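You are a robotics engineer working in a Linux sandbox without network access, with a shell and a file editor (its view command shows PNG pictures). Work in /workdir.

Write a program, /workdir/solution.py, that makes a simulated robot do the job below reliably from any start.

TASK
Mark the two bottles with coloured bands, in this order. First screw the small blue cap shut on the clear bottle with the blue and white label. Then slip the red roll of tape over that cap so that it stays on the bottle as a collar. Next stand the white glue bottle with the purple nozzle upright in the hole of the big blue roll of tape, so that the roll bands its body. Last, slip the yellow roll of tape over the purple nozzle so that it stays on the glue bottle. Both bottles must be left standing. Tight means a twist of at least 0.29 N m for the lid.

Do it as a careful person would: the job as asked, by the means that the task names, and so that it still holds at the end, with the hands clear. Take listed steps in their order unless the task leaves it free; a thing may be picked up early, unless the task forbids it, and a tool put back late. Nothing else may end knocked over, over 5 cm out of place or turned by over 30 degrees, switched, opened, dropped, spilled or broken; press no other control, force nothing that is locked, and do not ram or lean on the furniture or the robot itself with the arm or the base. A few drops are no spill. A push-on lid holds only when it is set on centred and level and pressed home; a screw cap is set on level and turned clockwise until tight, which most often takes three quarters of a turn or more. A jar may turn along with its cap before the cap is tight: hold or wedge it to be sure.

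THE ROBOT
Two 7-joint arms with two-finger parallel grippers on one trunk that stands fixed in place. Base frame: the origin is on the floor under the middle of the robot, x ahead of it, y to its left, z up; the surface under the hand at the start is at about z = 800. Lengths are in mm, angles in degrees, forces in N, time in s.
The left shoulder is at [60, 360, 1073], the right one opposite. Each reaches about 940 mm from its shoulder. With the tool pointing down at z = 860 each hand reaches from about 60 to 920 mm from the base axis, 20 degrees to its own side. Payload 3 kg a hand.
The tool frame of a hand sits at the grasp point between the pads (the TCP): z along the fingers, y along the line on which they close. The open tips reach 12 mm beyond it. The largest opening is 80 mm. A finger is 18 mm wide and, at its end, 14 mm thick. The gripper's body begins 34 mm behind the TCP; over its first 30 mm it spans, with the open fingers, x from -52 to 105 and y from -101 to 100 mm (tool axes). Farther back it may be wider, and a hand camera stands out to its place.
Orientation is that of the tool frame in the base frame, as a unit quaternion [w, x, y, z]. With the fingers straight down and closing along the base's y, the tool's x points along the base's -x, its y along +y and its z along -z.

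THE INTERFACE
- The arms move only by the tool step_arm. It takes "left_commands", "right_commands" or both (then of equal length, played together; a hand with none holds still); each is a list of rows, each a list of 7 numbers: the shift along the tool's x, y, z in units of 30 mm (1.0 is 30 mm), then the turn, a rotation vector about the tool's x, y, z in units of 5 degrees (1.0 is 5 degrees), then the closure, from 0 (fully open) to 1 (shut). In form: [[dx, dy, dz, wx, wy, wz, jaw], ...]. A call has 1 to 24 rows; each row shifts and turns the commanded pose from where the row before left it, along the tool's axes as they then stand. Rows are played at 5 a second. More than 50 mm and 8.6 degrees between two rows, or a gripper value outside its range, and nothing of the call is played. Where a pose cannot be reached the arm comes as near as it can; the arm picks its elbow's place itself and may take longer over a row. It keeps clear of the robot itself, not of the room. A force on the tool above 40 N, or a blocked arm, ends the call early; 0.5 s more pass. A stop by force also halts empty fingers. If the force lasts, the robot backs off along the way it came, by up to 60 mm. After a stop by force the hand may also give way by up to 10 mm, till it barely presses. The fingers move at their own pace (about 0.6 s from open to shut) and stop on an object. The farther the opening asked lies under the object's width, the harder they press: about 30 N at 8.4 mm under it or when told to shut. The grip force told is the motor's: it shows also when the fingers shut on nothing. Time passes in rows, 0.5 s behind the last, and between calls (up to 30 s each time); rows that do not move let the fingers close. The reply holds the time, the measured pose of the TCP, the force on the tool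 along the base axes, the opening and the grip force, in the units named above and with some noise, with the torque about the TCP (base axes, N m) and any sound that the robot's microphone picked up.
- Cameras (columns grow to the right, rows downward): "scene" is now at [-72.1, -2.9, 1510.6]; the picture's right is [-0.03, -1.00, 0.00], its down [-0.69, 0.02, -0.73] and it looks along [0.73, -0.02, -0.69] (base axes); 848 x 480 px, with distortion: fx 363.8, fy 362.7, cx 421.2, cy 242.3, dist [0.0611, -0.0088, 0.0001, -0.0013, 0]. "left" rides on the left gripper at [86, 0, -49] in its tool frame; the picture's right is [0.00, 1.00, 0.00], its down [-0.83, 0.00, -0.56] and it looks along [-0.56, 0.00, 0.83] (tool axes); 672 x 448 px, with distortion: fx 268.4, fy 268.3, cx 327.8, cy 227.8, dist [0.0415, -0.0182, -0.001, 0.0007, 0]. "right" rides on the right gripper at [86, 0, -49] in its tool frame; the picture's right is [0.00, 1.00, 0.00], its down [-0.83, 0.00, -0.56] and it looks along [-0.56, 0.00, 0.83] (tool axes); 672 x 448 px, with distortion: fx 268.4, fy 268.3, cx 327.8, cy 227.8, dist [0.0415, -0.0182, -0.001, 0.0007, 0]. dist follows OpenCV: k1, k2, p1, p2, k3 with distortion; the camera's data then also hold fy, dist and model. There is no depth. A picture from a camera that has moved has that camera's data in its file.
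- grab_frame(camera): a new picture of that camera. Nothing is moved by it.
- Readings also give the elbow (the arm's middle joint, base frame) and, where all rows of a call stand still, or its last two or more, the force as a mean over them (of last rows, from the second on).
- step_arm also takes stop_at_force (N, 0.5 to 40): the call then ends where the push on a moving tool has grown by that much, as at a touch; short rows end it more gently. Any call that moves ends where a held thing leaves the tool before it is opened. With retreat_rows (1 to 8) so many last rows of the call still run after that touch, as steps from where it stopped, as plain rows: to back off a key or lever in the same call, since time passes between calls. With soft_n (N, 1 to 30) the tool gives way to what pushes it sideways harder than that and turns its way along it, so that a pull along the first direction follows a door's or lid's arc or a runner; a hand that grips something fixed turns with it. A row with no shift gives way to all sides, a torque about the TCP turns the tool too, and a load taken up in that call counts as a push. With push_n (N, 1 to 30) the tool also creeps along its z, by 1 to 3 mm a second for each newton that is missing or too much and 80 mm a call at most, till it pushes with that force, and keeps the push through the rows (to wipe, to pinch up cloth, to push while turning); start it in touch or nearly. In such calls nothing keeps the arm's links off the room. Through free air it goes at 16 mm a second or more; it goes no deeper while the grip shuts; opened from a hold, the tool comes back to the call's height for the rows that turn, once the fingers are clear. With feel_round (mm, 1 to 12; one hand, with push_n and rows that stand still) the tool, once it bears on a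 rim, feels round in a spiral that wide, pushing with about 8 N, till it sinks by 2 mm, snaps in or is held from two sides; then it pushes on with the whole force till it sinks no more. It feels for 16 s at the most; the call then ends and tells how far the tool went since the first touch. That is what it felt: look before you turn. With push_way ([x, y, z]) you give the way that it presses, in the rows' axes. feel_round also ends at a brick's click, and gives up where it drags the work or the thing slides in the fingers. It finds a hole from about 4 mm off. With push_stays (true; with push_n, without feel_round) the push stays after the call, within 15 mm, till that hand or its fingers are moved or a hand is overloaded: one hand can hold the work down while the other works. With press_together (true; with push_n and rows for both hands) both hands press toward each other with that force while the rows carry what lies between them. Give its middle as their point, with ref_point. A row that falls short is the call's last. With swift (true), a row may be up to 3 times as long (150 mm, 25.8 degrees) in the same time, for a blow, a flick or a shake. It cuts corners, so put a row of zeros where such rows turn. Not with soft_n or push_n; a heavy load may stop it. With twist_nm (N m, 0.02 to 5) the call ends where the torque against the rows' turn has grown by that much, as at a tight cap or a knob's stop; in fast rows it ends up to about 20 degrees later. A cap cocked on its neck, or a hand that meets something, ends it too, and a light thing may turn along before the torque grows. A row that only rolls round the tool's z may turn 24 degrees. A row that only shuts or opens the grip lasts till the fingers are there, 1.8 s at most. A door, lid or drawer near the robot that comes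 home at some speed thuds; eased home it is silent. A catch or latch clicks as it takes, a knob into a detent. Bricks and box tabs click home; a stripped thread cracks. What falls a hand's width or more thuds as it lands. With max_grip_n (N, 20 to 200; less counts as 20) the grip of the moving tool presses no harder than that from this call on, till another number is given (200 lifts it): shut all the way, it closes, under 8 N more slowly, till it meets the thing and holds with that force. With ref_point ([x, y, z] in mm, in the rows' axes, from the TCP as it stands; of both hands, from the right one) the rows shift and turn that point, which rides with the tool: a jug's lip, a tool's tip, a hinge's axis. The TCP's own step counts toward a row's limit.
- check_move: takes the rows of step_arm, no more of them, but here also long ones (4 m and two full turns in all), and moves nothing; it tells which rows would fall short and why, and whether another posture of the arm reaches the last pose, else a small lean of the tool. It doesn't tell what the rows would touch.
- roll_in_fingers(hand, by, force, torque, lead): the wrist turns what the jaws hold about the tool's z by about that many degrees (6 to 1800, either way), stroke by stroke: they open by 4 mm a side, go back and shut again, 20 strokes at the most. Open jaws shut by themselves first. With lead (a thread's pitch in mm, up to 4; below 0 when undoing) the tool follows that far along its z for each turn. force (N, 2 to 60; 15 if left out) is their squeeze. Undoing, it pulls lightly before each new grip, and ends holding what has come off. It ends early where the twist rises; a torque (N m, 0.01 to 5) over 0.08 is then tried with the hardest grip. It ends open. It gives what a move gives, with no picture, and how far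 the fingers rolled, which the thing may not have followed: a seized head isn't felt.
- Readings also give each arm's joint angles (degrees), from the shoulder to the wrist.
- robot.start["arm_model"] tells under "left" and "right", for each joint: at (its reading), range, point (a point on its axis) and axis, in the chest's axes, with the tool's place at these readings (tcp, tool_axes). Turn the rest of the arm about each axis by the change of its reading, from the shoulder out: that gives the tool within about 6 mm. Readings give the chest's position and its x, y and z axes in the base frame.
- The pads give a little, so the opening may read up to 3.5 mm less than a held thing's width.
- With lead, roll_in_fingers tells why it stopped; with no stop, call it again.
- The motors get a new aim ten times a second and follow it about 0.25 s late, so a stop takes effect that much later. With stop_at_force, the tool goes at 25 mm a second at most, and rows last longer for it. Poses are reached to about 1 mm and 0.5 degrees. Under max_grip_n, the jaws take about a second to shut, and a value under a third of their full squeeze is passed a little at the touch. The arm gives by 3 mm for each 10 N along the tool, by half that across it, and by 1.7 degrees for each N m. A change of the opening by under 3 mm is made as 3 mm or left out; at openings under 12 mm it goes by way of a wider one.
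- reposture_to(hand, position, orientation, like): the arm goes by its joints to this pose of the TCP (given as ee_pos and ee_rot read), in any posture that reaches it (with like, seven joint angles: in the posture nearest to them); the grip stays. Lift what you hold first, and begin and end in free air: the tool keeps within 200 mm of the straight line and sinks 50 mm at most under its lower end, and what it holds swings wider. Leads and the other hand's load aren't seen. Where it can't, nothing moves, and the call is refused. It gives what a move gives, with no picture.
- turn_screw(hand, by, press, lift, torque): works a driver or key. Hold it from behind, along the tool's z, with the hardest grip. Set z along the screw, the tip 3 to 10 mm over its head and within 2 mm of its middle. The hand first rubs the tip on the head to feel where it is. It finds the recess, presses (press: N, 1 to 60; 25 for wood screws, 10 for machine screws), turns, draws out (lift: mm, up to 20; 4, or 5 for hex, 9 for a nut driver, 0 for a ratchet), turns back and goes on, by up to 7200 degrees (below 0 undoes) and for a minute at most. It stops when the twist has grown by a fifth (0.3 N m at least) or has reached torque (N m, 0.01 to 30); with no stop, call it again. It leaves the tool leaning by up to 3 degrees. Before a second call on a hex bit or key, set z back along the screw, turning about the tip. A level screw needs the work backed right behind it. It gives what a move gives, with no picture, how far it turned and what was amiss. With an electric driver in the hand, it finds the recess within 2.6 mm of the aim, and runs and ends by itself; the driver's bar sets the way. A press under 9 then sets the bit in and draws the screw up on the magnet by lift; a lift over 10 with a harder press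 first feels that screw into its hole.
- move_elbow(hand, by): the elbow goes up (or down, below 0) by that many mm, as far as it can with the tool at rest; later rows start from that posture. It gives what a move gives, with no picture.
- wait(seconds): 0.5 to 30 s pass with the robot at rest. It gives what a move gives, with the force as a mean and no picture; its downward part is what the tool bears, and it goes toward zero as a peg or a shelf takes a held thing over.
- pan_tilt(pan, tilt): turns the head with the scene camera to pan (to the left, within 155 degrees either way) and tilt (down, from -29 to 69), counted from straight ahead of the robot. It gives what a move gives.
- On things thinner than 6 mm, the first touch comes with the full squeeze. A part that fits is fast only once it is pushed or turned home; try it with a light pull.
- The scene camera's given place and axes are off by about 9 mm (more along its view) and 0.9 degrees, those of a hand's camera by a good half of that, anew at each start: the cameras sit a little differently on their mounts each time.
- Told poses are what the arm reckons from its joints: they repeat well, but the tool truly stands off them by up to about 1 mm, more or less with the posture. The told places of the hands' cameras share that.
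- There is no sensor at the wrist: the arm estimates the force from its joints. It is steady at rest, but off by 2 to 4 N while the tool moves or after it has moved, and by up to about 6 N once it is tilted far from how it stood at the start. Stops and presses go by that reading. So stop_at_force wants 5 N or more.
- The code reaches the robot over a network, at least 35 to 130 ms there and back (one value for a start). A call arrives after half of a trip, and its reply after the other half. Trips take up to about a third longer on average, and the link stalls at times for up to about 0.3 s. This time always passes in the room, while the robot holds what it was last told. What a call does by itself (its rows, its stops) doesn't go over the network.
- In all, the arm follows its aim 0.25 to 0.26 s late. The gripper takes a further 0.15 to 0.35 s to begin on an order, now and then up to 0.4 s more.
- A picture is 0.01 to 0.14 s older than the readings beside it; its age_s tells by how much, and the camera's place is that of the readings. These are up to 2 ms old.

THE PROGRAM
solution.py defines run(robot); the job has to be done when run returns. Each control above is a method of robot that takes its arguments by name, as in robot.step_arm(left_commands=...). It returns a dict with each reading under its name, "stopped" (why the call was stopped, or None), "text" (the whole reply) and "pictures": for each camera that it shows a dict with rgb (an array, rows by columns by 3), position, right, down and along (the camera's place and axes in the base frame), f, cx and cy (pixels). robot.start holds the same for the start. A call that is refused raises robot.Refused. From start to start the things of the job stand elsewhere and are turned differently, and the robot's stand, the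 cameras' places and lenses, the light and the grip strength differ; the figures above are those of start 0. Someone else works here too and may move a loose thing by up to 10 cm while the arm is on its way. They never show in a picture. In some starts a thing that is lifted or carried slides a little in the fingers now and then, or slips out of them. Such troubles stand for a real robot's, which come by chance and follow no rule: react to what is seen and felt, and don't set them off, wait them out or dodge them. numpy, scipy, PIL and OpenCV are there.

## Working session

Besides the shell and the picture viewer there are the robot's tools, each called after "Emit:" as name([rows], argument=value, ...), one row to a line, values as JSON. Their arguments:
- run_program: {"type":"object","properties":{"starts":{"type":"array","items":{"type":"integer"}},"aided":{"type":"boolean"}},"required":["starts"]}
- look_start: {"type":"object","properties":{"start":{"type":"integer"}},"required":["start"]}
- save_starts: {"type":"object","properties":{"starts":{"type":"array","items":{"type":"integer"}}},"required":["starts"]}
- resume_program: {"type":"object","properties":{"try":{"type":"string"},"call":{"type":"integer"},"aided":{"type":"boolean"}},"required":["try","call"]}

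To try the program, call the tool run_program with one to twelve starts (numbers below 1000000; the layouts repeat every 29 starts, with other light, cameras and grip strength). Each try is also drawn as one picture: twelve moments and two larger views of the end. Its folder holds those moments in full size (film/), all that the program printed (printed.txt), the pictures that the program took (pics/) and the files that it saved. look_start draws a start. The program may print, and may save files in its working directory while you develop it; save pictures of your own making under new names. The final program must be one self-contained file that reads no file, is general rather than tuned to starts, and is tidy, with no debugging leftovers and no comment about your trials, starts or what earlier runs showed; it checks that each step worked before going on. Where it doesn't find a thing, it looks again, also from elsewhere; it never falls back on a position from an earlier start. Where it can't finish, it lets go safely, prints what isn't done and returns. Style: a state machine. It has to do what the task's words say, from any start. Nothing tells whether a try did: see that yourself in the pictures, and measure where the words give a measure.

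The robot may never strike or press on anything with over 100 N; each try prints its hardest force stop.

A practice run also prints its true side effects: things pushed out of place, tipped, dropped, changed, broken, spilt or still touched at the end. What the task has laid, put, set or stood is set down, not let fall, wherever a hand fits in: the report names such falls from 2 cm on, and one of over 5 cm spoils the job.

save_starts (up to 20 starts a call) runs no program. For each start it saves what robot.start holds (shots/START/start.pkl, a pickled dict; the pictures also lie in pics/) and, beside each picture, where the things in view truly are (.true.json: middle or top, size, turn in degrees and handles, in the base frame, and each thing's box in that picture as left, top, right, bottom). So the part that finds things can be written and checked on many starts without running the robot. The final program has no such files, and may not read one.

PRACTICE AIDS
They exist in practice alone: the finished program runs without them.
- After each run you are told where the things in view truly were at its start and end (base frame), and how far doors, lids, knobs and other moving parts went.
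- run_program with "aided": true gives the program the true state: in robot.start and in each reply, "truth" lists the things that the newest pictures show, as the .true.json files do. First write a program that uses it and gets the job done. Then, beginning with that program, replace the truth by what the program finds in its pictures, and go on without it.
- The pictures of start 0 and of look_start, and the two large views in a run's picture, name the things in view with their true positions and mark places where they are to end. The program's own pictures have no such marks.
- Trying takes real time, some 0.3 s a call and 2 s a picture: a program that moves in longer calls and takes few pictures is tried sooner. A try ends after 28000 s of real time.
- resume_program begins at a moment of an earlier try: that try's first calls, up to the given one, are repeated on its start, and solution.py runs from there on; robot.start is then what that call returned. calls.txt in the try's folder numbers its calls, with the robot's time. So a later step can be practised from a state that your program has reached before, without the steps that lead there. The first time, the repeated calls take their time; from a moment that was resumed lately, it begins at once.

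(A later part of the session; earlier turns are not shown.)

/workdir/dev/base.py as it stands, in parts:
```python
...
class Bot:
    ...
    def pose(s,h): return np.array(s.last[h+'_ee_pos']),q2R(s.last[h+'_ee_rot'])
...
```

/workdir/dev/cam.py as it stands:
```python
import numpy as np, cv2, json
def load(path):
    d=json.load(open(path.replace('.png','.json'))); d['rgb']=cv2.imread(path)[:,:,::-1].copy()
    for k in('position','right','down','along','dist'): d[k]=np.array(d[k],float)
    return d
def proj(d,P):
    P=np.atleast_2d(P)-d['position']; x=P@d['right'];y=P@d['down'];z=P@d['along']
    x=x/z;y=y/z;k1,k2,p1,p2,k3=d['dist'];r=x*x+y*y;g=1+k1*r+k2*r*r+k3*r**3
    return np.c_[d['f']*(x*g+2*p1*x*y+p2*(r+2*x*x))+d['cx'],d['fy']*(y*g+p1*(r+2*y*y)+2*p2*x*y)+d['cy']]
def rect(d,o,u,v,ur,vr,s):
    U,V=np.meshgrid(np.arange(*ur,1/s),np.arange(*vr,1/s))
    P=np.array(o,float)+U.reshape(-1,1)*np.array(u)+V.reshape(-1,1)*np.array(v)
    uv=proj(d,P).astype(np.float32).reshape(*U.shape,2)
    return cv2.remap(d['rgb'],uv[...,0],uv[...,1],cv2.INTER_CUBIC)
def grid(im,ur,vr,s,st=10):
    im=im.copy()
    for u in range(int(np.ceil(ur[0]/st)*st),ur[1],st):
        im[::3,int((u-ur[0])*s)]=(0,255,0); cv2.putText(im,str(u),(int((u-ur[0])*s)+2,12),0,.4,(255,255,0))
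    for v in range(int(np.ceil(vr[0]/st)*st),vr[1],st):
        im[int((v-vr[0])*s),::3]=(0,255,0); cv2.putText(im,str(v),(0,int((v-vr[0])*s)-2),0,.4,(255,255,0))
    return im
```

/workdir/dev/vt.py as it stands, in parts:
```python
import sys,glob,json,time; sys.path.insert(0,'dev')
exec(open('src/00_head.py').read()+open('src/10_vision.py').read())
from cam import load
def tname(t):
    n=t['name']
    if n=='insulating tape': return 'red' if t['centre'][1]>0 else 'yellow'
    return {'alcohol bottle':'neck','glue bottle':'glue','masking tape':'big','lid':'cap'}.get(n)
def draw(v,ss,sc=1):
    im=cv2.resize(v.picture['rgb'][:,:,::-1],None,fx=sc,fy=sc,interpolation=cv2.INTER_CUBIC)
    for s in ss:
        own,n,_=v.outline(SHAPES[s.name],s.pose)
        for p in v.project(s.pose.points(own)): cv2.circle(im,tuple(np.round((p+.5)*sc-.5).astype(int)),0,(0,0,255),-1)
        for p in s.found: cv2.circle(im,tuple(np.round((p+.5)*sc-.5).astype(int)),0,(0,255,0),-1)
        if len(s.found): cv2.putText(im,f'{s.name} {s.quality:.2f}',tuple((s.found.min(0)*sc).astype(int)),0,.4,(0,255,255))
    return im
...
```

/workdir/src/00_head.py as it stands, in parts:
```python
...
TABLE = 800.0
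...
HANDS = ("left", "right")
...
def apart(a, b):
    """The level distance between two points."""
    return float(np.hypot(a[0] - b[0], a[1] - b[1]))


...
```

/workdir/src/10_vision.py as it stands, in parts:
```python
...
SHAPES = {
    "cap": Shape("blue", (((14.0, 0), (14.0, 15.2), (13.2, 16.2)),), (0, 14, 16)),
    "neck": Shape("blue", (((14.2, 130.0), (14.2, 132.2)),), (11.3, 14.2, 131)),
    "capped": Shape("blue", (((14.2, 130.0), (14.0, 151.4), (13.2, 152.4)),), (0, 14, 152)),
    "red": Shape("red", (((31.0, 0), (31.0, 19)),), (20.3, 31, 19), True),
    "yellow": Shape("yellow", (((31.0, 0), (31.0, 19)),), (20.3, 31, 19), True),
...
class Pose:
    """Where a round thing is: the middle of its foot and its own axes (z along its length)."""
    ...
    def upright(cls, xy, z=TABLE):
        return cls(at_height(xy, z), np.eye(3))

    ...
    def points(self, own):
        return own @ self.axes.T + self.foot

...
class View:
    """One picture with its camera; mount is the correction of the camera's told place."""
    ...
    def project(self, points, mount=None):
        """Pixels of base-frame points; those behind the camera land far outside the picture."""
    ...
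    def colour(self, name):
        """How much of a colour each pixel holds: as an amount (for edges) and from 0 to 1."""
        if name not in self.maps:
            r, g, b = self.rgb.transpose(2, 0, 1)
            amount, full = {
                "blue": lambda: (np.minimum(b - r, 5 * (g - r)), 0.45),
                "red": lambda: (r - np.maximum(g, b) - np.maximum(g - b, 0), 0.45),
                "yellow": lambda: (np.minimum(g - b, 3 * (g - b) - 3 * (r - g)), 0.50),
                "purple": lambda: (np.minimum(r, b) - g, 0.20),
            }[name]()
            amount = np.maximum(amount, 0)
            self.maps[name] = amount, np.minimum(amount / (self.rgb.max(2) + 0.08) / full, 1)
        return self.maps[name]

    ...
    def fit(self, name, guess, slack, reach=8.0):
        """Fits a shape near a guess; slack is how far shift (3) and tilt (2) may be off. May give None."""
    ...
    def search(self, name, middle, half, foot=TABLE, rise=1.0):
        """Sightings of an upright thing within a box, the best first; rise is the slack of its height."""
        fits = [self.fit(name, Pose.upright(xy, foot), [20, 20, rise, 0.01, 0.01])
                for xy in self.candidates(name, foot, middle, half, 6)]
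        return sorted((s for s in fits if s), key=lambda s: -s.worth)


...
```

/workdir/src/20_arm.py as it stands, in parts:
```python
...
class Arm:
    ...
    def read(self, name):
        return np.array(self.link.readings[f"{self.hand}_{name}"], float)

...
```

Emit:
run_program(starts=[0,3,13], aided=true)

```text
start 0: the program crashed; ended at 41 s after 28 calls; force stops 0; side effects: none; picture: runs/009_start0/film.png
truly, at the start (base frame, mm): alcohol bottle middle [766.0, 113.0, 874.0], turned 115.0 degrees; insulating tape middle [885.0, 394.0, 809.0], turned 172.0 degrees; glue bottle middle [755.0, -86.0, 887.0], turned 85.0 degrees; masking tape middle [885.0, 49.0, 812.0], turned 76.0 degrees; insulating tape middle [869.0, -379.0, 809.0], turned 125.0 degrees; lid middle [770.0, 200.0, 808.0], turned -90.0 degrees
truly, at the end (base frame, mm): alcohol bottle middle [766.0, 113.0, 874.0], turned 115.0 degrees; insulating tape middle [885.0, 394.0, 809.0], turned 172.0 degrees; glue bottle middle [755.0, -86.0, 887.0], turned 85.0 degrees; masking tape middle [885.0, 49.0, 812.0], turned 76.0 degrees; insulating tape middle [869.0, -379.0, 809.0], turned 125.0 degrees; lid middle [770.0, 200.0, 808.0], turned -90.0 degrees; blue battery plug middle [985.0, -28.0, 804.0], turned 0.0 degrees; red lead of the blue battery middle [996.0, 25.0, 804.0]; flight battery middle [985.0, 100.0, 814.0], turned -90.0 degrees; black lead of the blue battery middle [1006.0, 25.0, 803.0]
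truly, parts that move: beeper switch slides from 0 (shut) to 10 (open) mm: 0 at the start, 0 to 0 on the way, 0 at the end; throttle stick turns from -26 (shut) to 26 (open) degrees: -26 at the start, -26 to -26 on the way, -26 at the end; arming switch slides from 0 (shut) to 10 (open) mm: 0 at the start, 0 to 0 on the way, 0 at the end; radio power switch slides from 0 (shut) to 10 (open) mm: 0 at the start, 0 to 0 on the way, 0 at the end; pitch stick turns from -26 (shut) to 26 (open) degrees: 0 at the start, 0 to 0 on the way, 0 at the end; tail tricopter motor turns from 0 (shut) to 360 (open) degrees: -0 at the start, -0 to -0 on the way, -0 at the end
2.  6.  5. 99.  0. 89.  3.] [ True] 6.9
left [ 690.  470. 1050.] [-0.2  0.6  0.5] [ -6.3  18.5  -1.3  96.4  -9.7  68.3 -68.6] [ -9.  19.   1.  96. -11.  69. -68.] [ True] 9.6
left [ 770.  260. 1030.] [ 0.1 -0.3  0.2] [  -4.3   33.8   16.8   77.5  -10.    70.2 -136.9] [   5.   33.    4.   78.   -2.   70. -141.] [ True] 12.7
left [ 730.   40. 1030.] [ 0.5  5.3 -0.3] [ 26.9  61.4   2.4  26.5 -10.2 104.3 -34.8] [ 29.  59.  -4.  31.  -4. 102. -34.] [False] 15.9
left [ 660.   60. 1080.] [-0.8  0.3  0.6] [30.1 27.8 -7.1 77.   9.  83.8 32. ] [21. 28.  6. 77.  3. 83. 35.] [ True] 18.7
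left [ 700.  130. 1030.] [ 0.3  0.1 -0.4] [ 34.2  26.3 -17.6  89.5   8.8  65.5  84.6] [16. 25.  4. 90. -2. 65. 91.] [ True] 21.2
[ 451.   419.5 1201.4] [ 27.4 -34.5 -27.4 128.4 -15.4  83.    6. ]
right [ 600. -330. 1130.] [ 0.2 -0.1  0.2] [ 4.5  6.4 -1.7 99.3  0.9 89.2  2.6] [-2.  6.  5. 99.  0. 89.  3.] [ True] 26.6
right [ 690. -470. 1050.] [-0.6 -0.1  0.5] [ -5.7  18.4  -1.9  96.5  -9.6  68.2 -68.5] [ -9.  19.   1.  96. -11.  69. -68.] [ True] 29.5
right [ 770. -260. 1030.] [ 0.3  0.5 -0.5] [  -3.9   33.8   16.2   77.5   -9.7   70.1 -136.9] [   5.   33.    4.   78.   -2.   70. -141.] [ True] 32.6
right [ 730.  -40. 1030.] [-2.2 -1.3 -0.5] [ 36.2  63.6 -31.5  26.1  18.9 105.2 -38.7] [ 29.  59.  -4.  31.  -5. 102. -34.] [False] 37.3
the right hand did not arrive: it fell short
right [ 660.  -60. 1080.] [ 45.2  12.9 -29.8] [ 27.6  70.2 -15.2   6.6  12.4 116.9  -7.7] [21. 28.  6. 77.  3. 83. 35.] [ True] 38.9
the right hand did not arrive: it fell short
right [ 700. -130. 1030.] [ 5.9 81.5 20.7] [ 27.9  70.5 -23.2   6.2  20.3 117.1  -4.3] [16. 25.  4. 90. -2. 65. 91.] [ True] 39.8
Traceback (most recent call last):
  File "solution.py", line 517, in run
    a.go(np.array([450,a.side*420,1200.]),tool_axes(0)); print(a.position,a.joints)
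    ~~~~^^^^^^^^^^^^^^^^^^^^^^^^^^^^^^^^^^^^^^^^^^^^^^^
  File "solution.py", line 475, in go
    self.travel([(position, self.axes if axes is None else axes)], **options)
    ~~~~~~~~~~~^^^^^^^^^^^^^^^^^^^^^^^^^^^^^^^^^^^^^^^^^^^^^^^^^^^^^^^^^^^^^^
  File "solution.py", line 472, in travel
    raise Setback(f"the {self.hand} hand did not arrive: {stopped or 'it fell short'}")
<run_path>.Setback: the right hand did not arrive: it fell short

start 3: the program ran to its end; ended at 48 s after 28 calls; force stops 0; side effects: none; picture: runs/009_start3/film.png
truly, at the start (base frame, mm): alcohol bottle middle [799.0, 101.0, 874.0], turned -144.0 degrees; insulating tape middle [771.0, 198.0, 809.0], turned -161.0 degrees; glue bottle middle [688.0, -45.0, 887.0], turned 20.0 degrees; masking tape middle [829.0, -186.0, 812.0], turned -5.0 degrees; insulating tape middle [712.0, -440.0, 809.0], turned 69.0 degrees; lid middle [670.0, 150.0, 808.0], turned -90.0 degrees; arming switch middle [879.0, 270.0, 840.0], slid to 0.0 (shut 0.0, open 10.0); beeper switch middle [879.0, 360.0, 840.0], slid to 0.0 (shut 0.0, open 10.0); pitch stick middle [923.0, 267.0, 851.0], turned to 0.0 degrees (shut -26.0, open 26.0)
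truly, at the end (base frame, mm): alcohol bottle middle [799.0, 101.0, 874.0], turned -144.0 degrees; insulating tape middle [771.0, 198.0, 809.0], turned -161.0 degrees; glue bottle middle [688.0, -45.0, 887.0], turned 20.0 degrees; masking tape middle [829.0, -186.0, 812.0], turned -5.0 degrees; insulating tape middle [712.0, -440.0, 809.0], turned 69.0 degrees
truly, parts that move: arming switch slides from 0 (shut) to 10 (open) mm: 0 at the start, 0 to 0 on the way, 0 at the end; beeper switch slides from 0 (shut) to 10 (open) mm: 0 at the start, 0 to 0 on the way, 0 at the end; pitch stick turns from -26 (shut) to 26 (open) degrees: 0 at the start, 0 to 0 on the way, 0 at the end; throttle stick turns from -26 (shut) to 26 (open) degrees: -26 at the start, -26 to -26 on the way, -26 at the end; radio power switch slides from 0 (shut) to 10 (open) mm: 0 at the start, 0 to 0 on the way, 0 at the end; board holder thumbscrew turns from 0 (shut) to 300 (open) degrees: 300 at the start, 300 to 300 on the way, 300 at the end; flight camera turns from 0 (shut) to 50 (open) degrees: 17 at the start, 17 to 17 on the way, 17 at the end; tail tricopter motor turns from 0 (shut) to 360 (open) degrees: -0 at the start, -0 to -0 on the way, -0 at the end
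[ 449.6  420.5 1200. ] [  2.8 -30.4  -9.1 129.2  -4.6  80.8  -4.3]
[ 449.7 -420.2 1200.1] [ -0.6 -30.2  -6.4 129.3  -3.3  80.7  -5.6]
left [ 600.  330. 1130.] [ 0.6 -0.7  0.2] [ 7.3  6.5 -4.6 99.2  1.1 89.2  2.6] [-2.  6.  5. 99.  0. 89.  3.] [ True] 6.3
left [ 690.  470. 1050.] [ 0.4  0.8 -0.6] [ -3.5  18.8  -4.6  96.1  -8.4  68.4 -69.7] [ -9.  19.   1.  96. -11.  69. -68.] [ True] 9.0
left [ 770.  260. 1030.] [ 0.2 -0.2 -0.1] [  -2.2   33.4   13.9   77.8   -8.2   69.6 -137.8] [   5.   33.    4.   78.   -2.   70. -141.] [ True] 12.2
left [ 730.   40. 1030.] [-0.5  6.4 -0.6] [ 27.6  63.5   0.   22.7  -8.3 106.2 -36.3] [ 29.  59.  -4.  31.  -4. 102. -34.] [False] 16.0
left [ 660.   60. 1080.] [-0.1 -1.  -0.6] [ 33.1  28.2 -10.8  76.8  10.4  83.7  31.5] [21. 28.  6. 77.  3. 83. 35.] [ True] 19.8
left [ 700.  130. 1030.] [ 0.2 -0.2  0.8] [ 37.1  26.8 -21.2  89.2  10.5  66.1  83.6] [16. 25.  4. 90. -2. 65. 91.] [ True] 22.3
[ 449.2  419.5 1199.5] [ 30.4 -35.9 -29.6 128.9 -17.   83.3   7.7]
right [ 600. -330. 1130.] [-0.5  0.1  0. ] [ 3.9  6.3 -1.  99.6  0.9 89.1  2.9] [-2.  6.  5. 99.  0. 89.  3.] [ True] 27.9
right [ 690. -470. 1050.] [-0.2 -0.2 -0.9] [ -6.3  18.7  -1.3  96.3  -9.7  68.3 -68.7] [ -9.  19.   1.  96. -11.  69. -68.] [ True] 30.6
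right [ 770. -260. 1030.] [ 0.  -0.2  0.4] [  -4.3   33.9   16.7   77.4   -9.9   70.3 -136.8] [   5.   33.    4.   78.   -2.   70. -141.] [ True] 33.7
right [ 730.  -40. 1030.] [-2.4 -0.8  2. ] [ 40.1  66.7 -51.   25.5  36.3 107.  -41.7] [ 29.  59.  -4.  31.  -5. 102. -34.] [False] 39.2
right [ 660.  -60. 1080.] [ 0.3 -0.7  0.5] [ 66.4  44.7 -64.9  74.3  42.4  94.1  15.3] [21. 28.  6. 77.  3. 83. 35.] [ True] 41.9
right [ 700. -130. 1030.] [ 0.1  0.7 -0.2] [ 71.6  53.3 -76.1  86.6  51.9  80.8  62.6] [16. 25.  4. 90. -2. 65. 91.] [ True] 44.3
[ 450.3 -421.2 1200.2] [ 118.6   40.7 -141.8  127.8   24.1   86.8  -32.1]

start 13: the program ran to its end; ended at 44 s after 28 calls; force stops 0; side effects: none; picture: runs/009_start13/film.png
truly, at the start (base frame, mm): alcohol bottle middle [854.0, 64.0, 874.0], turned 99.0 degrees; insulating tape middle [829.0, 239.0, 809.0], turned 9.0 degrees; glue bottle middle [728.0, -268.0, 887.0], turned -146.0 degrees; masking tape middle [890.0, -62.0, 812.0], turned -173.0 degrees; insulating tape middle [727.0, -497.0, 809.0], turned 113.0 degrees
truly, at the end (base frame, mm): alcohol bottle middle [854.0, 64.0, 874.0], turned 99.0 degrees; insulating tape middle [829.0, 239.0, 809.0], turned 9.0 degrees; glue bottle middle [728.0, -268.0, 887.0], turned -146.0 degrees; masking tape middle [890.0, -62.0, 812.0], turned -173.0 degrees; insulating tape middle [727.0, -497.0, 809.0], turned 113.0 degrees
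truly, parts that move: beeper switch slides from 0 (shut) to 10 (open) mm: 0 at the start, 0 to 0 on the way, 0 at the end; throttle stick turns from -26 (shut) to 26 (open) degrees: -26 at the start, -26 to -26 on the way, -26 at the end; arming switch slides from 0 (shut) to 10 (open) mm: 0 at the start, 0 to 0 on the way, 0 at the end; radio power switch slides from 0 (shut) to 10 (open) mm: 0 at the start, 0 to 0 on the way, 0 at the end; pitch stick turns from -26 (shut) to 26 (open) degrees: 0 at the start, 0 to 0 on the way, 0 at the end; tail tricopter motor turns from 0 (shut) to 360 (open) degrees: -0 at the start, -0 to -0 on the way, -0 at the end; right tricopter motor turns from 0 (shut) to 360 (open) degrees: -0 at the start, -0 to -0 on the way, -0 at the end
[ 450.2  420.4 1199.7] [  2.8 -30.2  -9.1 129.1  -4.6  80.9  -4.4]
[ 449.2 -420.2 1199.5] [ -0.8 -30.2  -6.3 129.4  -3.2  80.6  -5.9]
left [ 600.  330. 1130.] [ 0.4 -1.  -0.9] [ 7.2  6.4 -4.4 99.5  1.  89.   2.4] [-2.  6.  5. 99.  0. 89.  3.] [ True] 6.3
left [ 690.  470. 1050.] [-1.2  1.5  1.2] [ -3.5  18.4  -4.6  96.6  -8.7  68.2 -69.3] [ -9.  19.   1.  96. -11.  69. -68.] [ True] 9.0
left [ 770.  260. 1030.] [ 1.3 -0.2 -0.4] [  -2.1   33.8   13.9   77.1   -8.4   70.1 -137.7] [   5.   33.    4.   78.   -2.   70. -141.] [ True] 12.0
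left [ 730.   40. 1030.] [-2.3  1.4 -0.1] [ 27.7  60.2   0.6  28.7  -8.5 103.5 -32.9] [ 29.  59.  -5.  31.  -4. 102. -34.] [False] 15.3
left [ 660.   60. 1080.] [ 1.7 -1.3  0.7] [29.8 28.8 -6.6 75.4  8.6 84.8 32.2] [21. 28.  6. 77.  3. 83. 35.] [ True] 17.9
left [ 700.  130. 1030.] [ 0.4 -0.6  0.9] [ 34.1  26.1 -17.3  89.7   8.1  65.4  85.2] [16. 25.  4. 90. -2. 65. 91.] [ True] 20.4
[ 451.3  419.6 1200.4] [ 28.9 -34.6 -28.5 128.3 -15.9  83.5   6.7]
right [ 600. -330. 1130.] [ 0.8 -0.9  0.6] [ 3.6  6.5 -0.9 99.1  0.9 89.3  2.7] [-2.  6.  5. 99.  0. 89.  3.] [ True] 26.5
right [ 690. -470. 1050.] [-0.3  0.3  0. ] [ -6.3  18.6  -1.1  96.2 -10.1  68.7 -68.4] [ -9.  19.   1.  96. -11.  69. -68.] [ True] 29.1
right [ 770. -260. 1030.] [-0.1  0.3 -0.1] [  -4.4   33.6   16.9   77.9  -10.    69.7 -136.5] [   5.   33.    4.   78.   -2.   70. -141.] [ True] 32.1
right [ 730.  -40. 1030.] [-0.5 -4.9  0.7] [ 27.1  64.2   2.4  21.2 -10.1 106.7 -35.5] [ 29.  59.  -4.  31.  -4. 102. -34.] [False] 35.4
right [ 660.  -60. 1080.] [-0.4 -0.2  0.3] [31.5 28.1 -8.8 76.7  9.7 84.1 31.6] [21. 28.  6. 77.  3. 83. 35.] [ True] 38.3
right [ 700. -130. 1030.] [0.3 0.6 0.4] [ 35.8  26.5 -19.5  89.4   9.   65.8  84.4] [16. 25.  4. 90. -2. 65. 91.] [ True] 40.7
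[ 449.2 -419.6 1199.3] [ 30.4 -35.8 -29.7 128.8 -16.9  83.5   7.4]
```

```bash
cd /workdir; ls runs/009_start3; cat > src/15_calib.py <<'E'

def agreeing(sightings, within):
    """The group of sightings, one for each picture, that agree best on a place."""
    groups = []
    for seed in sightings:
        group = {}
        for s in sorted(sightings, key=lambda s: s.worth):
            if apart(s.pose.foot, seed.pose.foot) < within:
                group[id(s.view)] = s
        groups.append(list(group.values()))
    return max(groups, key=lambda group: sum(s.worth ** 4 for s in group), default=[])


def calibrate(groups, mount):
    """The camera's mount that explains best the groups of sightings, each of one thing that stood still."""
    def misses(x):
        parts = [x[:3] / 6, x[3:6] / 0.6]
        for group, (px, py, pz) in zip(groups, x[6:].reshape(-1, 3)):
            parts.append([pz / 0.5])
            for s in group:
                uv = s.view.project(s.own + [px, py, TABLE + pz], x[:6])
                parts.append(np.sum((uv - s.found) * s.normals, 1) * 4 / np.sqrt(len(uv)))
        return np.concatenate(parts)

    places = [[*np.median([s.pose.foot[:2] for s in group], axis=0), 0] for group in groups]
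    return least_squares(misses, np.r_[mount, np.ravel(places)], loss="soft_l1", f_scale=0.3, x_scale="jac").x[:6]

E
cat > dev/ct.py <<'E'
import sys,pickle; sys.path.insert(0,'dev')
from vt import *
exec(open('src/15_calib.py').read())
np.set_printoptions(precision=2,suppress=True,linewidth=170)
for run in sys.argv[1:]:
    out,truth=pickle.load(open(f'runs/{run}/survey.pkl','rb'))
    T={tname(t):np.array(t['centre'][:2]) for t in truth if tname(t)}
    T.setdefault('cap',np.array([770,150]))
    for hand in HANDS:
        mount=np.zeros(6)
        for rnd,(rise,within) in enumerate(((7,30),(1.5,6))):
            V=[]
            for h,p,hid in out:
                if h==hand: v=View(p,mount); v.hidden=hid; V.append(v)
            G={n:agreeing([s for v in V for s in v.search(n,(780,0),(280,700),rise=rise) if s.worth>.5],within) for n in('cap','neck','red','yellow','big','glue')}
            mount=calibrate([[s for s in g if s.worth>.7] for g in G.values() if sum(s.worth>.7 for s in g)>1],mount); print(run,hand,mount)
        ims=[]
        for i,v in enumerate(V):
            w=View(v.picture,mount); w.hidden=v.hidden; line=[]; ss=[]
            for n in G:
                s=w.fit(n,Pose.upright(T[n]),[20,20,.01,.01,.01])
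                if s and s.worth>.45:
                    s2=w.fit(n,Pose.upright(T[n]),[20,20,20,.01,.01]); ss.append(s)
                    line.append(f"{n} {s.worth:.2f} {(s.pose.foot[:2]-T[n]).round(1)} dz{s2.pose.foot[2]-800:.1f}")
            print('   ',' | '.join(line)); ims.append(draw(w,ss))
        cv2.imwrite(f'v/{run}_{hand}.png',np.vstack([np.hstack(ims[:3]),np.hstack(ims[3:6])]))
E
python3 dev/ct.py 009_start3 009_start13
```

```text
calls.txt
film
film.png
pics
printed.txt
solution.py
survey.pkl
009_start3 left [-1.27  0.69 -0.53 -0.7   0.04  0.28]
009_start3 left [-1.42  1.16 -0.49 -0.76  0.03  0.29]
    cap 0.97 [ 0.1 -1.4] dz-7.8 | red 0.99 [-0.2 -1.4] dz-1.6 | big 0.83 [-0.3 -1.7] dz-4.2
    cap 0.92 [-1.3 -3.4] dz-2.1 | red 1.00 [ 0.3 -1.4] dz-0.8
    cap 0.97 [ 0.2 -0.8] dz-11.9 | neck 0.79 [-0.2 -3.1] dz-6.0 | red 1.00 [ 0.1 -1.2] dz-0.3 | yellow 0.94 [ 0.1 -3.9] dz-1.8 | big 0.81 [-0.3 -3. ] dz-2.8
    cap 0.90 [-0.1 -1.5] dz-9.9 | neck 0.70 [ 0.7 -1.3] dz-6.6 | red 0.97 [-0.3 -1.3] dz-0.8 | big 0.99 [-0.3 -1.4] dz-0.5 | glue 0.59 [0.5 1.5] dz4.3
    cap 1.00 [-0.3 -2. ] dz-14.7 | neck 0.90 [ 0.5 -1.3] dz-2.1 | red 1.00 [-0.3 -1.7] dz-1.5 | big 0.97 [ 0.1 -1.6] dz-1.2 | glue 0.92 [-1.3 -0.3] dz6.6
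    cap 0.96 [-0.1 -1.4] dz-9.3 | neck 0.57 [ 1.2 -0.4] dz-6.8 | red 1.00 [ 0.  -1.2] dz-1.0
009_start3 right [  6.13   5.94 -12.56  -0.14   0.26   0.36]
009_start3 right [  6.45   5.71 -12.48  -0.09   0.29   0.37]
    cap 0.97 [ 0.6 -1. ] dz-8.7 | neck 0.69 [1.  1.3] dz1.2 | red 1.00 [ 0.4 -0. ] dz-3.5 | yellow 0.99 [1.1 0.2] dz-8.0 | glue 1.00 [-0.4 -1.6] dz2.4
    yellow 0.97 [0.8 0.3] dz-5.0 | big 1.00 [0.7 0.4] dz-2.4
    cap 1.00 [ 0.7 -1. ] dz-6.9 | yellow 1.00 [ 1.  -0.1] dz-1.4 | big 0.82 [ 0.5 -0.1] dz-1.3
    neck 1.00 [1.1 1.2] dz-5.1 | red 1.00 [0.8 0.1] dz-1.6 | big 0.70 [0.4 0.5] dz-0.7 | glue 0.86 [ 0.6 -0. ] dz4.3
    cap 1.00 [ 0.9 -0.5] dz-11.3 | neck 0.97 [1.4 0.6] dz-6.4 | red 1.00 [ 0.7 -0.1] dz-2.4 | yellow 1.00 [0.9 0.1] dz-4.8 | big 0.99 [ 1.  -0.2] dz-1.2 | glue 0.93 [0.  0.3] dz6.1
    yellow 1.00 [ 1.  -0.4] dz-5.3 | big 0.80 [ 1.1 -0.2] dz-0.6 | glue 0.55 [0.1 0.2] dz5.3
009_start13 left [-0.89  0.82  9.68 -0.07  0.54 -0.34]
009_start13 left [-0.51  0.56  9.69 -0.03  0.6  -0.35]
    cap 0.90 [-0.9 -0.5] dz-8.7 | red 0.98 [-0.9 -0.8] dz-2.3 | big 0.82 [0. 0.] dz0.4
    cap 0.94 [-0.6 -3.5] dz-7.1 | red 1.00 [-1. -1.] dz-0.9
    cap 0.98 [-1.2 -0.1] dz-11.9 | neck 0.67 [-0.3 -2.6] dz-3.3 | red 0.88 [-1.1 -0.3] dz-0.3
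    cap 0.94 [-1.2 -0.6] dz-11.4 | neck 0.57 [ 0.2 -1. ] dz-6.0 | red 0.99 [-1.  -0.2] dz-0.3 | big 0.75 [-0.8 -0.3] dz-1.1
    cap 1.00 [-1.8 -0.8] dz-12.5 | neck 0.46 [-0.4 -0.4] dz-0.6 | red 1.00 [-1.6 -0.6] dz-2.3 | big 0.84 [-1. -0.] dz-2.6
    cap 1.00 [-0.5  0.6] dz-11.4 | neck 0.46 [0.5 0.1] dz-7.3 | red 1.00 [-1.3 -0.6] dz-2.6
009_start13 right [-4.82  6.33  4.98  0.1  -0.2  -0.18]
009_start13 right [-5.15  6.65  5.    0.08 -0.24 -0.18]
    cap 0.83 [ 0.8 -0.5] dz-5.3 | neck 0.54 [2.8 2.9] dz2.7 | red 0.69 [1.4 2.5] dz-6.1 | yellow 1.00 [ 2.7 -1.9] dz-6.5 | glue 0.97 [ 1.4 -0.6] dz0.1
    yellow 1.00 [ 2.  -0.3] dz-2.5 | big 0.68 [2.8 4.1] dz-2.5 | glue 0.97 [ 0.6 -1.1] dz1.5
    cap 0.61 [-0.1 -1.4] dz-6.4 | yellow 1.00 [ 0.7 -2.4] dz0.5 | big 0.69 [1.3 1.4] dz-1.6 | glue 0.70 [ 1.4 -0.7] dz9.2
    cap 0.76 [ 0.8 -0.6] dz-13.9 | red 1.00 [1.  0.8] dz-4.0 | big 0.62 [2.2 0.2] dz-1.0
    cap 0.72 [2.4 2. ] dz-13.9 | red 1.00 [1.3 1.2] dz-3.9 | yellow 1.00 [ 2.2 -3.6] dz-4.4 | big 0.74 [ 2.8 -0.1] dz-0.6 | glue 0.96 [ 0.8 -0.1] dz4.2
    yellow 0.92 [ 1.7 -4.2] dz-5.3 | big 0.62 [2.3 0.7] dz0.3 | glue 0.96 [0.6 0.3] dz3.6
```

View /workdir/v/009_start13_right.png

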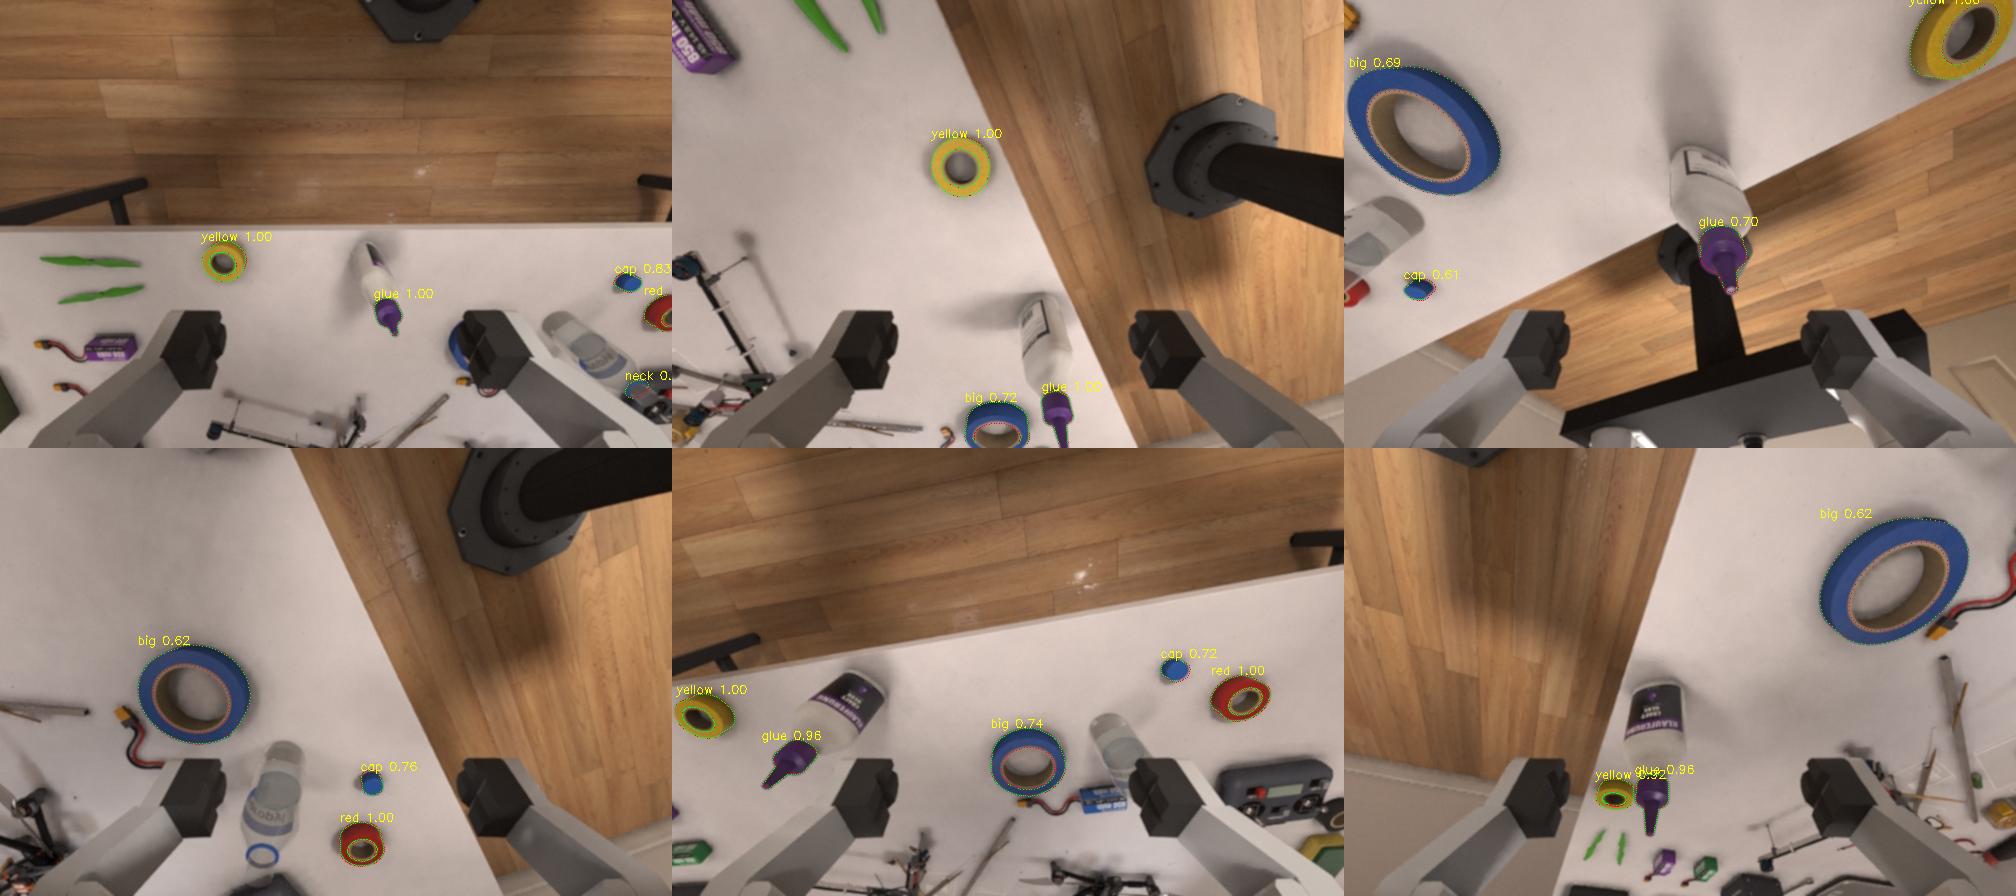

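```bash
cd /workdir; python3 - <<'E'
s=open('src/10_vision.py').read()
a=s.index('            amount, full = {'); b=s.index('        return self.maps[name]')
s=s[:a]+'''            amount, pure, full = {
                "blue": lambda: (b - r, np.minimum(b - r, 5 * (g - r)), 0.45),
                "red": lambda: (r - g, r - np.maximum(g, b) - np.maximum(g - b, 0), 0.45),
                "yellow": lambda: (g - b, np.minimum(g - b, 3 * (g - b) - 3 * (r - g)), 0.50),
                "purple": lambda: ((r + b) / 2 - g, np.minimum(r, b) - g, 0.20),
            }[name]()
            self.maps[name] = amount, np.clip(pure / (self.rgb.max(2) + 0.08) / full, 0, 1)
'''+s[b:]
open('src/10_vision.py','w').write(s)
E
python3 dev/ct.py 009_start3 009_start13
cat > dev/zoom.py <<'E'
import sys,pickle; sys.path.insert(0,'dev')
from vt import *
def crop(v,s,half=45,sc=4):
    c=v.project(s.pose.points(np.array([[0,0,SHAPES[s.name].face[2]]])))[0]
    im=draw(v,[s],sc); im=cv2.copyMakeBorder(im,*[half*sc*3]*4,cv2.BORDER_CONSTANT)
    x,y=(c*sc).astype(int)+half*sc*3
    return im[y-half*sc:y+half*sc,x-half*sc:x+half*sc]
if __name__=='__main__':
  ims=[]
  for f,n,xy,z in(('003_start6/pics/004_left','neck',(655,141),800),('003_start6/pics/007_left','neck',(655,141),800),('003_start6/pics/010_left','cap',(670,250),800),('004_start6/pics/003_left','cap',(670,250),800),('004_start6/pics/007_left','cap',(670,250),800),('004_start6/pics/028_left','capped',(655,143),800),('003_start6/pics/017_right','glue',(701,-186),800),('003_start6/pics/015_right','glue',(701,-186),800)):
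    v=View(load(f'runs/{f}.png'),np.zeros(6)); s=v.search(n,xy,(25,25),rise=15)[0]; s=v.fit(n,s.pose,[20,20,20,.01,.01]); print(n,s.pose.foot,s.quality); ims.append(crop(v,s,55))
  cv2.imwrite('v/a.png',np.vstack([np.hstack(ims[:4]),np.hstack(ims[4:])]))
E
python3 dev/zoom.py
```

```text
009_start3 left [-1.28  0.81 -0.65 -0.72  0.04  0.29]
009_start3 left [-1.51  1.3  -0.64 -0.78  0.02  0.3 ]
    cap 0.97 [-0.  -1.5] dz-8.4 | red 0.98 [-0.1 -1.4] dz-3.6 | big 0.83 [-0.1 -1.9] dz-4.5
    cap 0.92 [-1.2 -3.5] dz-1.2 | red 1.00 [ 0.3 -1.5] dz-1.9
    cap 0.89 [ 0.2 -0.7] dz-12.0 | neck 0.84 [-0.3 -3.3] dz-5.8 | red 0.99 [ 0.1 -1.2] dz-1.0 | yellow 0.93 [ 0.3 -4.1] dz-1.8 | big 0.95 [-0.1 -2.9] dz-2.4
    cap 0.83 [-0.2 -1.6] dz-12.2 | neck 0.70 [ 0.8 -1.4] dz-6.5 | red 0.97 [-0.3 -1.2] dz-0.9 | big 1.00 [-0.2 -1.6] dz-0.5 | glue 0.59 [0.5 0.8] dz4.5
    cap 0.89 [-0.4 -2.1] dz-15.2 | neck 0.90 [ 0.6 -1.3] dz-2.1 | red 1.00 [-0.3 -1.6] dz-2.6 | big 1.00 [ 0.3 -1.9] dz-1.1 | glue 0.91 [-1.1 -0.5] dz5.7
    cap 0.94 [-0.  -1.3] dz-10.2 | neck 0.60 [ 1.4 -0.4] dz-6.6 | red 1.00 [ 0.1 -1.2] dz-1.6
009_start3 right [  6.18   5.87 -12.49  -0.11   0.26   0.36]
009_start3 right [  6.33   5.83 -12.62  -0.11   0.28   0.36]
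    cap 1.00 [ 0.6 -0.4] dz-9.1 | neck 0.73 [1.1 1.4] dz0.9 | red 1.00 [0.4 0.1] dz-5.4 | yellow 0.99 [1.1 0.1] dz-8.1 | glue 1.00 [-0.3 -1.4] dz3.5
    yellow 0.98 [0.9 0.3] dz-5.0 | big 1.00 [0.8 0.5] dz-2.4
    cap 1.00 [ 0.5 -0.2] dz-7.2 | yellow 1.00 [ 1.  -0.1] dz-1.5 | big 1.00 [0.5 0. ] dz-1.3
    neck 1.00 [1.3 1.2] dz-5.1 | red 1.00 [0.8 0.1] dz-3.3 | big 1.00 [0.5 0.3] dz-0.5 | glue 0.81 [0.9 0. ] dz4.5
    cap 1.00 [ 0.9 -0.4] dz-11.4 | neck 0.97 [1.5 0.6] dz-6.3 | red 1.00 [ 0.8 -0.1] dz-3.4 | yellow 1.00 [ 0.8 -0.1] dz-4.9 | big 1.00 [ 1.1 -0.3] dz-1.3 | glue 0.93 [-0.1  0.2] dz4.3
    yellow 1.00 [ 0.8 -0.4] dz-5.4 | big 1.00 [ 1.1 -0.3] dz-0.6 | glue 0.57 [0.  0.3] dz5.3
009_start13 left [-0.66  0.93  9.63 -0.09  0.58 -0.32]
009_start13 left [-0.6   0.74  9.53 -0.05  0.58 -0.34]
    cap 0.94 [-0.8 -0.4] dz-8.5 | red 0.98 [-0.8 -0.8] dz-3.8 | big 0.94 [-0.3 -0.1] dz-2.5
    cap 0.78 [-0.8 -4.2] dz-6.5 | red 1.00 [-0.8 -1. ] dz-2.0
    cap 0.91 [-1.3 -0. ] dz-12.3 | neck 0.67 [-0.3 -2.8] dz-3.7 | red 0.89 [-1.1 -0.2] dz-0.6
    cap 0.94 [-1.3 -0.5] dz-12.6 | neck 0.60 [ 0.4 -1. ] dz-5.6 | red 0.99 [-0.9 -0. ] dz-0.3 | big 1.00 [-0.6 -0.4] dz-0.9
    cap 1.00 [-0.1 -0. ] dz-13.3 | neck 0.46 [-0.2 -0.4] dz-0.8 | red 1.00 [-1.5 -0.4] dz-3.4 | big 1.00 [-1.  -0.1] dz-2.8
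    cap 1.00 [-0.3  0.6] dz-11.9 | neck 0.48 [0.8 0.2] dz-7.1 | red 1.00 [-1.2 -0.4] dz-3.1
009_start13 right [-4.79  6.57  5.27  0.03 -0.18 -0.2 ]
009_start13 right [-5.02  6.58  5.31  0.04 -0.22 -0.18]
    cap 0.76 [ 0.4 -1.7] dz-4.8 | neck 0.53 [2.  1.9] dz1.9 | red 0.69 [0.5 1.3] dz-6.2 | yellow 1.00 [ 2.2 -1.8] dz-7.0 | glue 0.97 [ 1.1 -0.5] dz-3.2
    yellow 1.00 [ 1.8 -0.5] dz-2.8 | big 0.77 [2.3 2.9] dz-3.0 | glue 0.96 [ 0.6 -1.3] dz-0.1
    cap 0.61 [0.8 3.4] dz-6.2 | yellow 1.00 [ 0.9 -2.2] dz0.0 | big 0.82 [1.5 1.4] dz-1.7 | glue 0.73 [ 1.6 -0.6] dz4.6
    cap 0.71 [1.4 2. ] dz-14.8 | red 1.00 [ 0.6 -0. ] dz-5.4 | big 0.87 [2.1 0.2] dz-1.5
    cap 0.70 [2.1 2. ] dz-15.7 | red 1.00 [0.7 0.7] dz-4.8 | yellow 1.00 [ 1.8 -3.2] dz-5.8 | big 0.89 [2.6 0.1] dz-2.7 | glue 1.00 [ 0.9 -0.4] dz1.0
    yellow 0.91 [ 1.7 -3. ] dz-6.2 | big 0.86 [2.2 0.7] dz-0.3 | glue 1.00 [0.7 0.1] dz1.9
neck [658.18736435 142.95588612 803.8362057 ] 1.0
neck [659.95126807 142.88425407 806.43213039] 0.5103535353535353
cap [671.66739419 251.17068202 805.51750816] 1.0
cap [668.6348299  250.59720154 807.15460629] 1.0
cap [668.69535901 250.31214642 808.27152598] 0.67
capped [654.64754652 140.85948079 806.72362861] 0.96
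glue [ 707.94479039 -190.33769421  794.88692769] 1.0
glue [ 707.03546012 -189.95852307  794.51539253] 1.0
```

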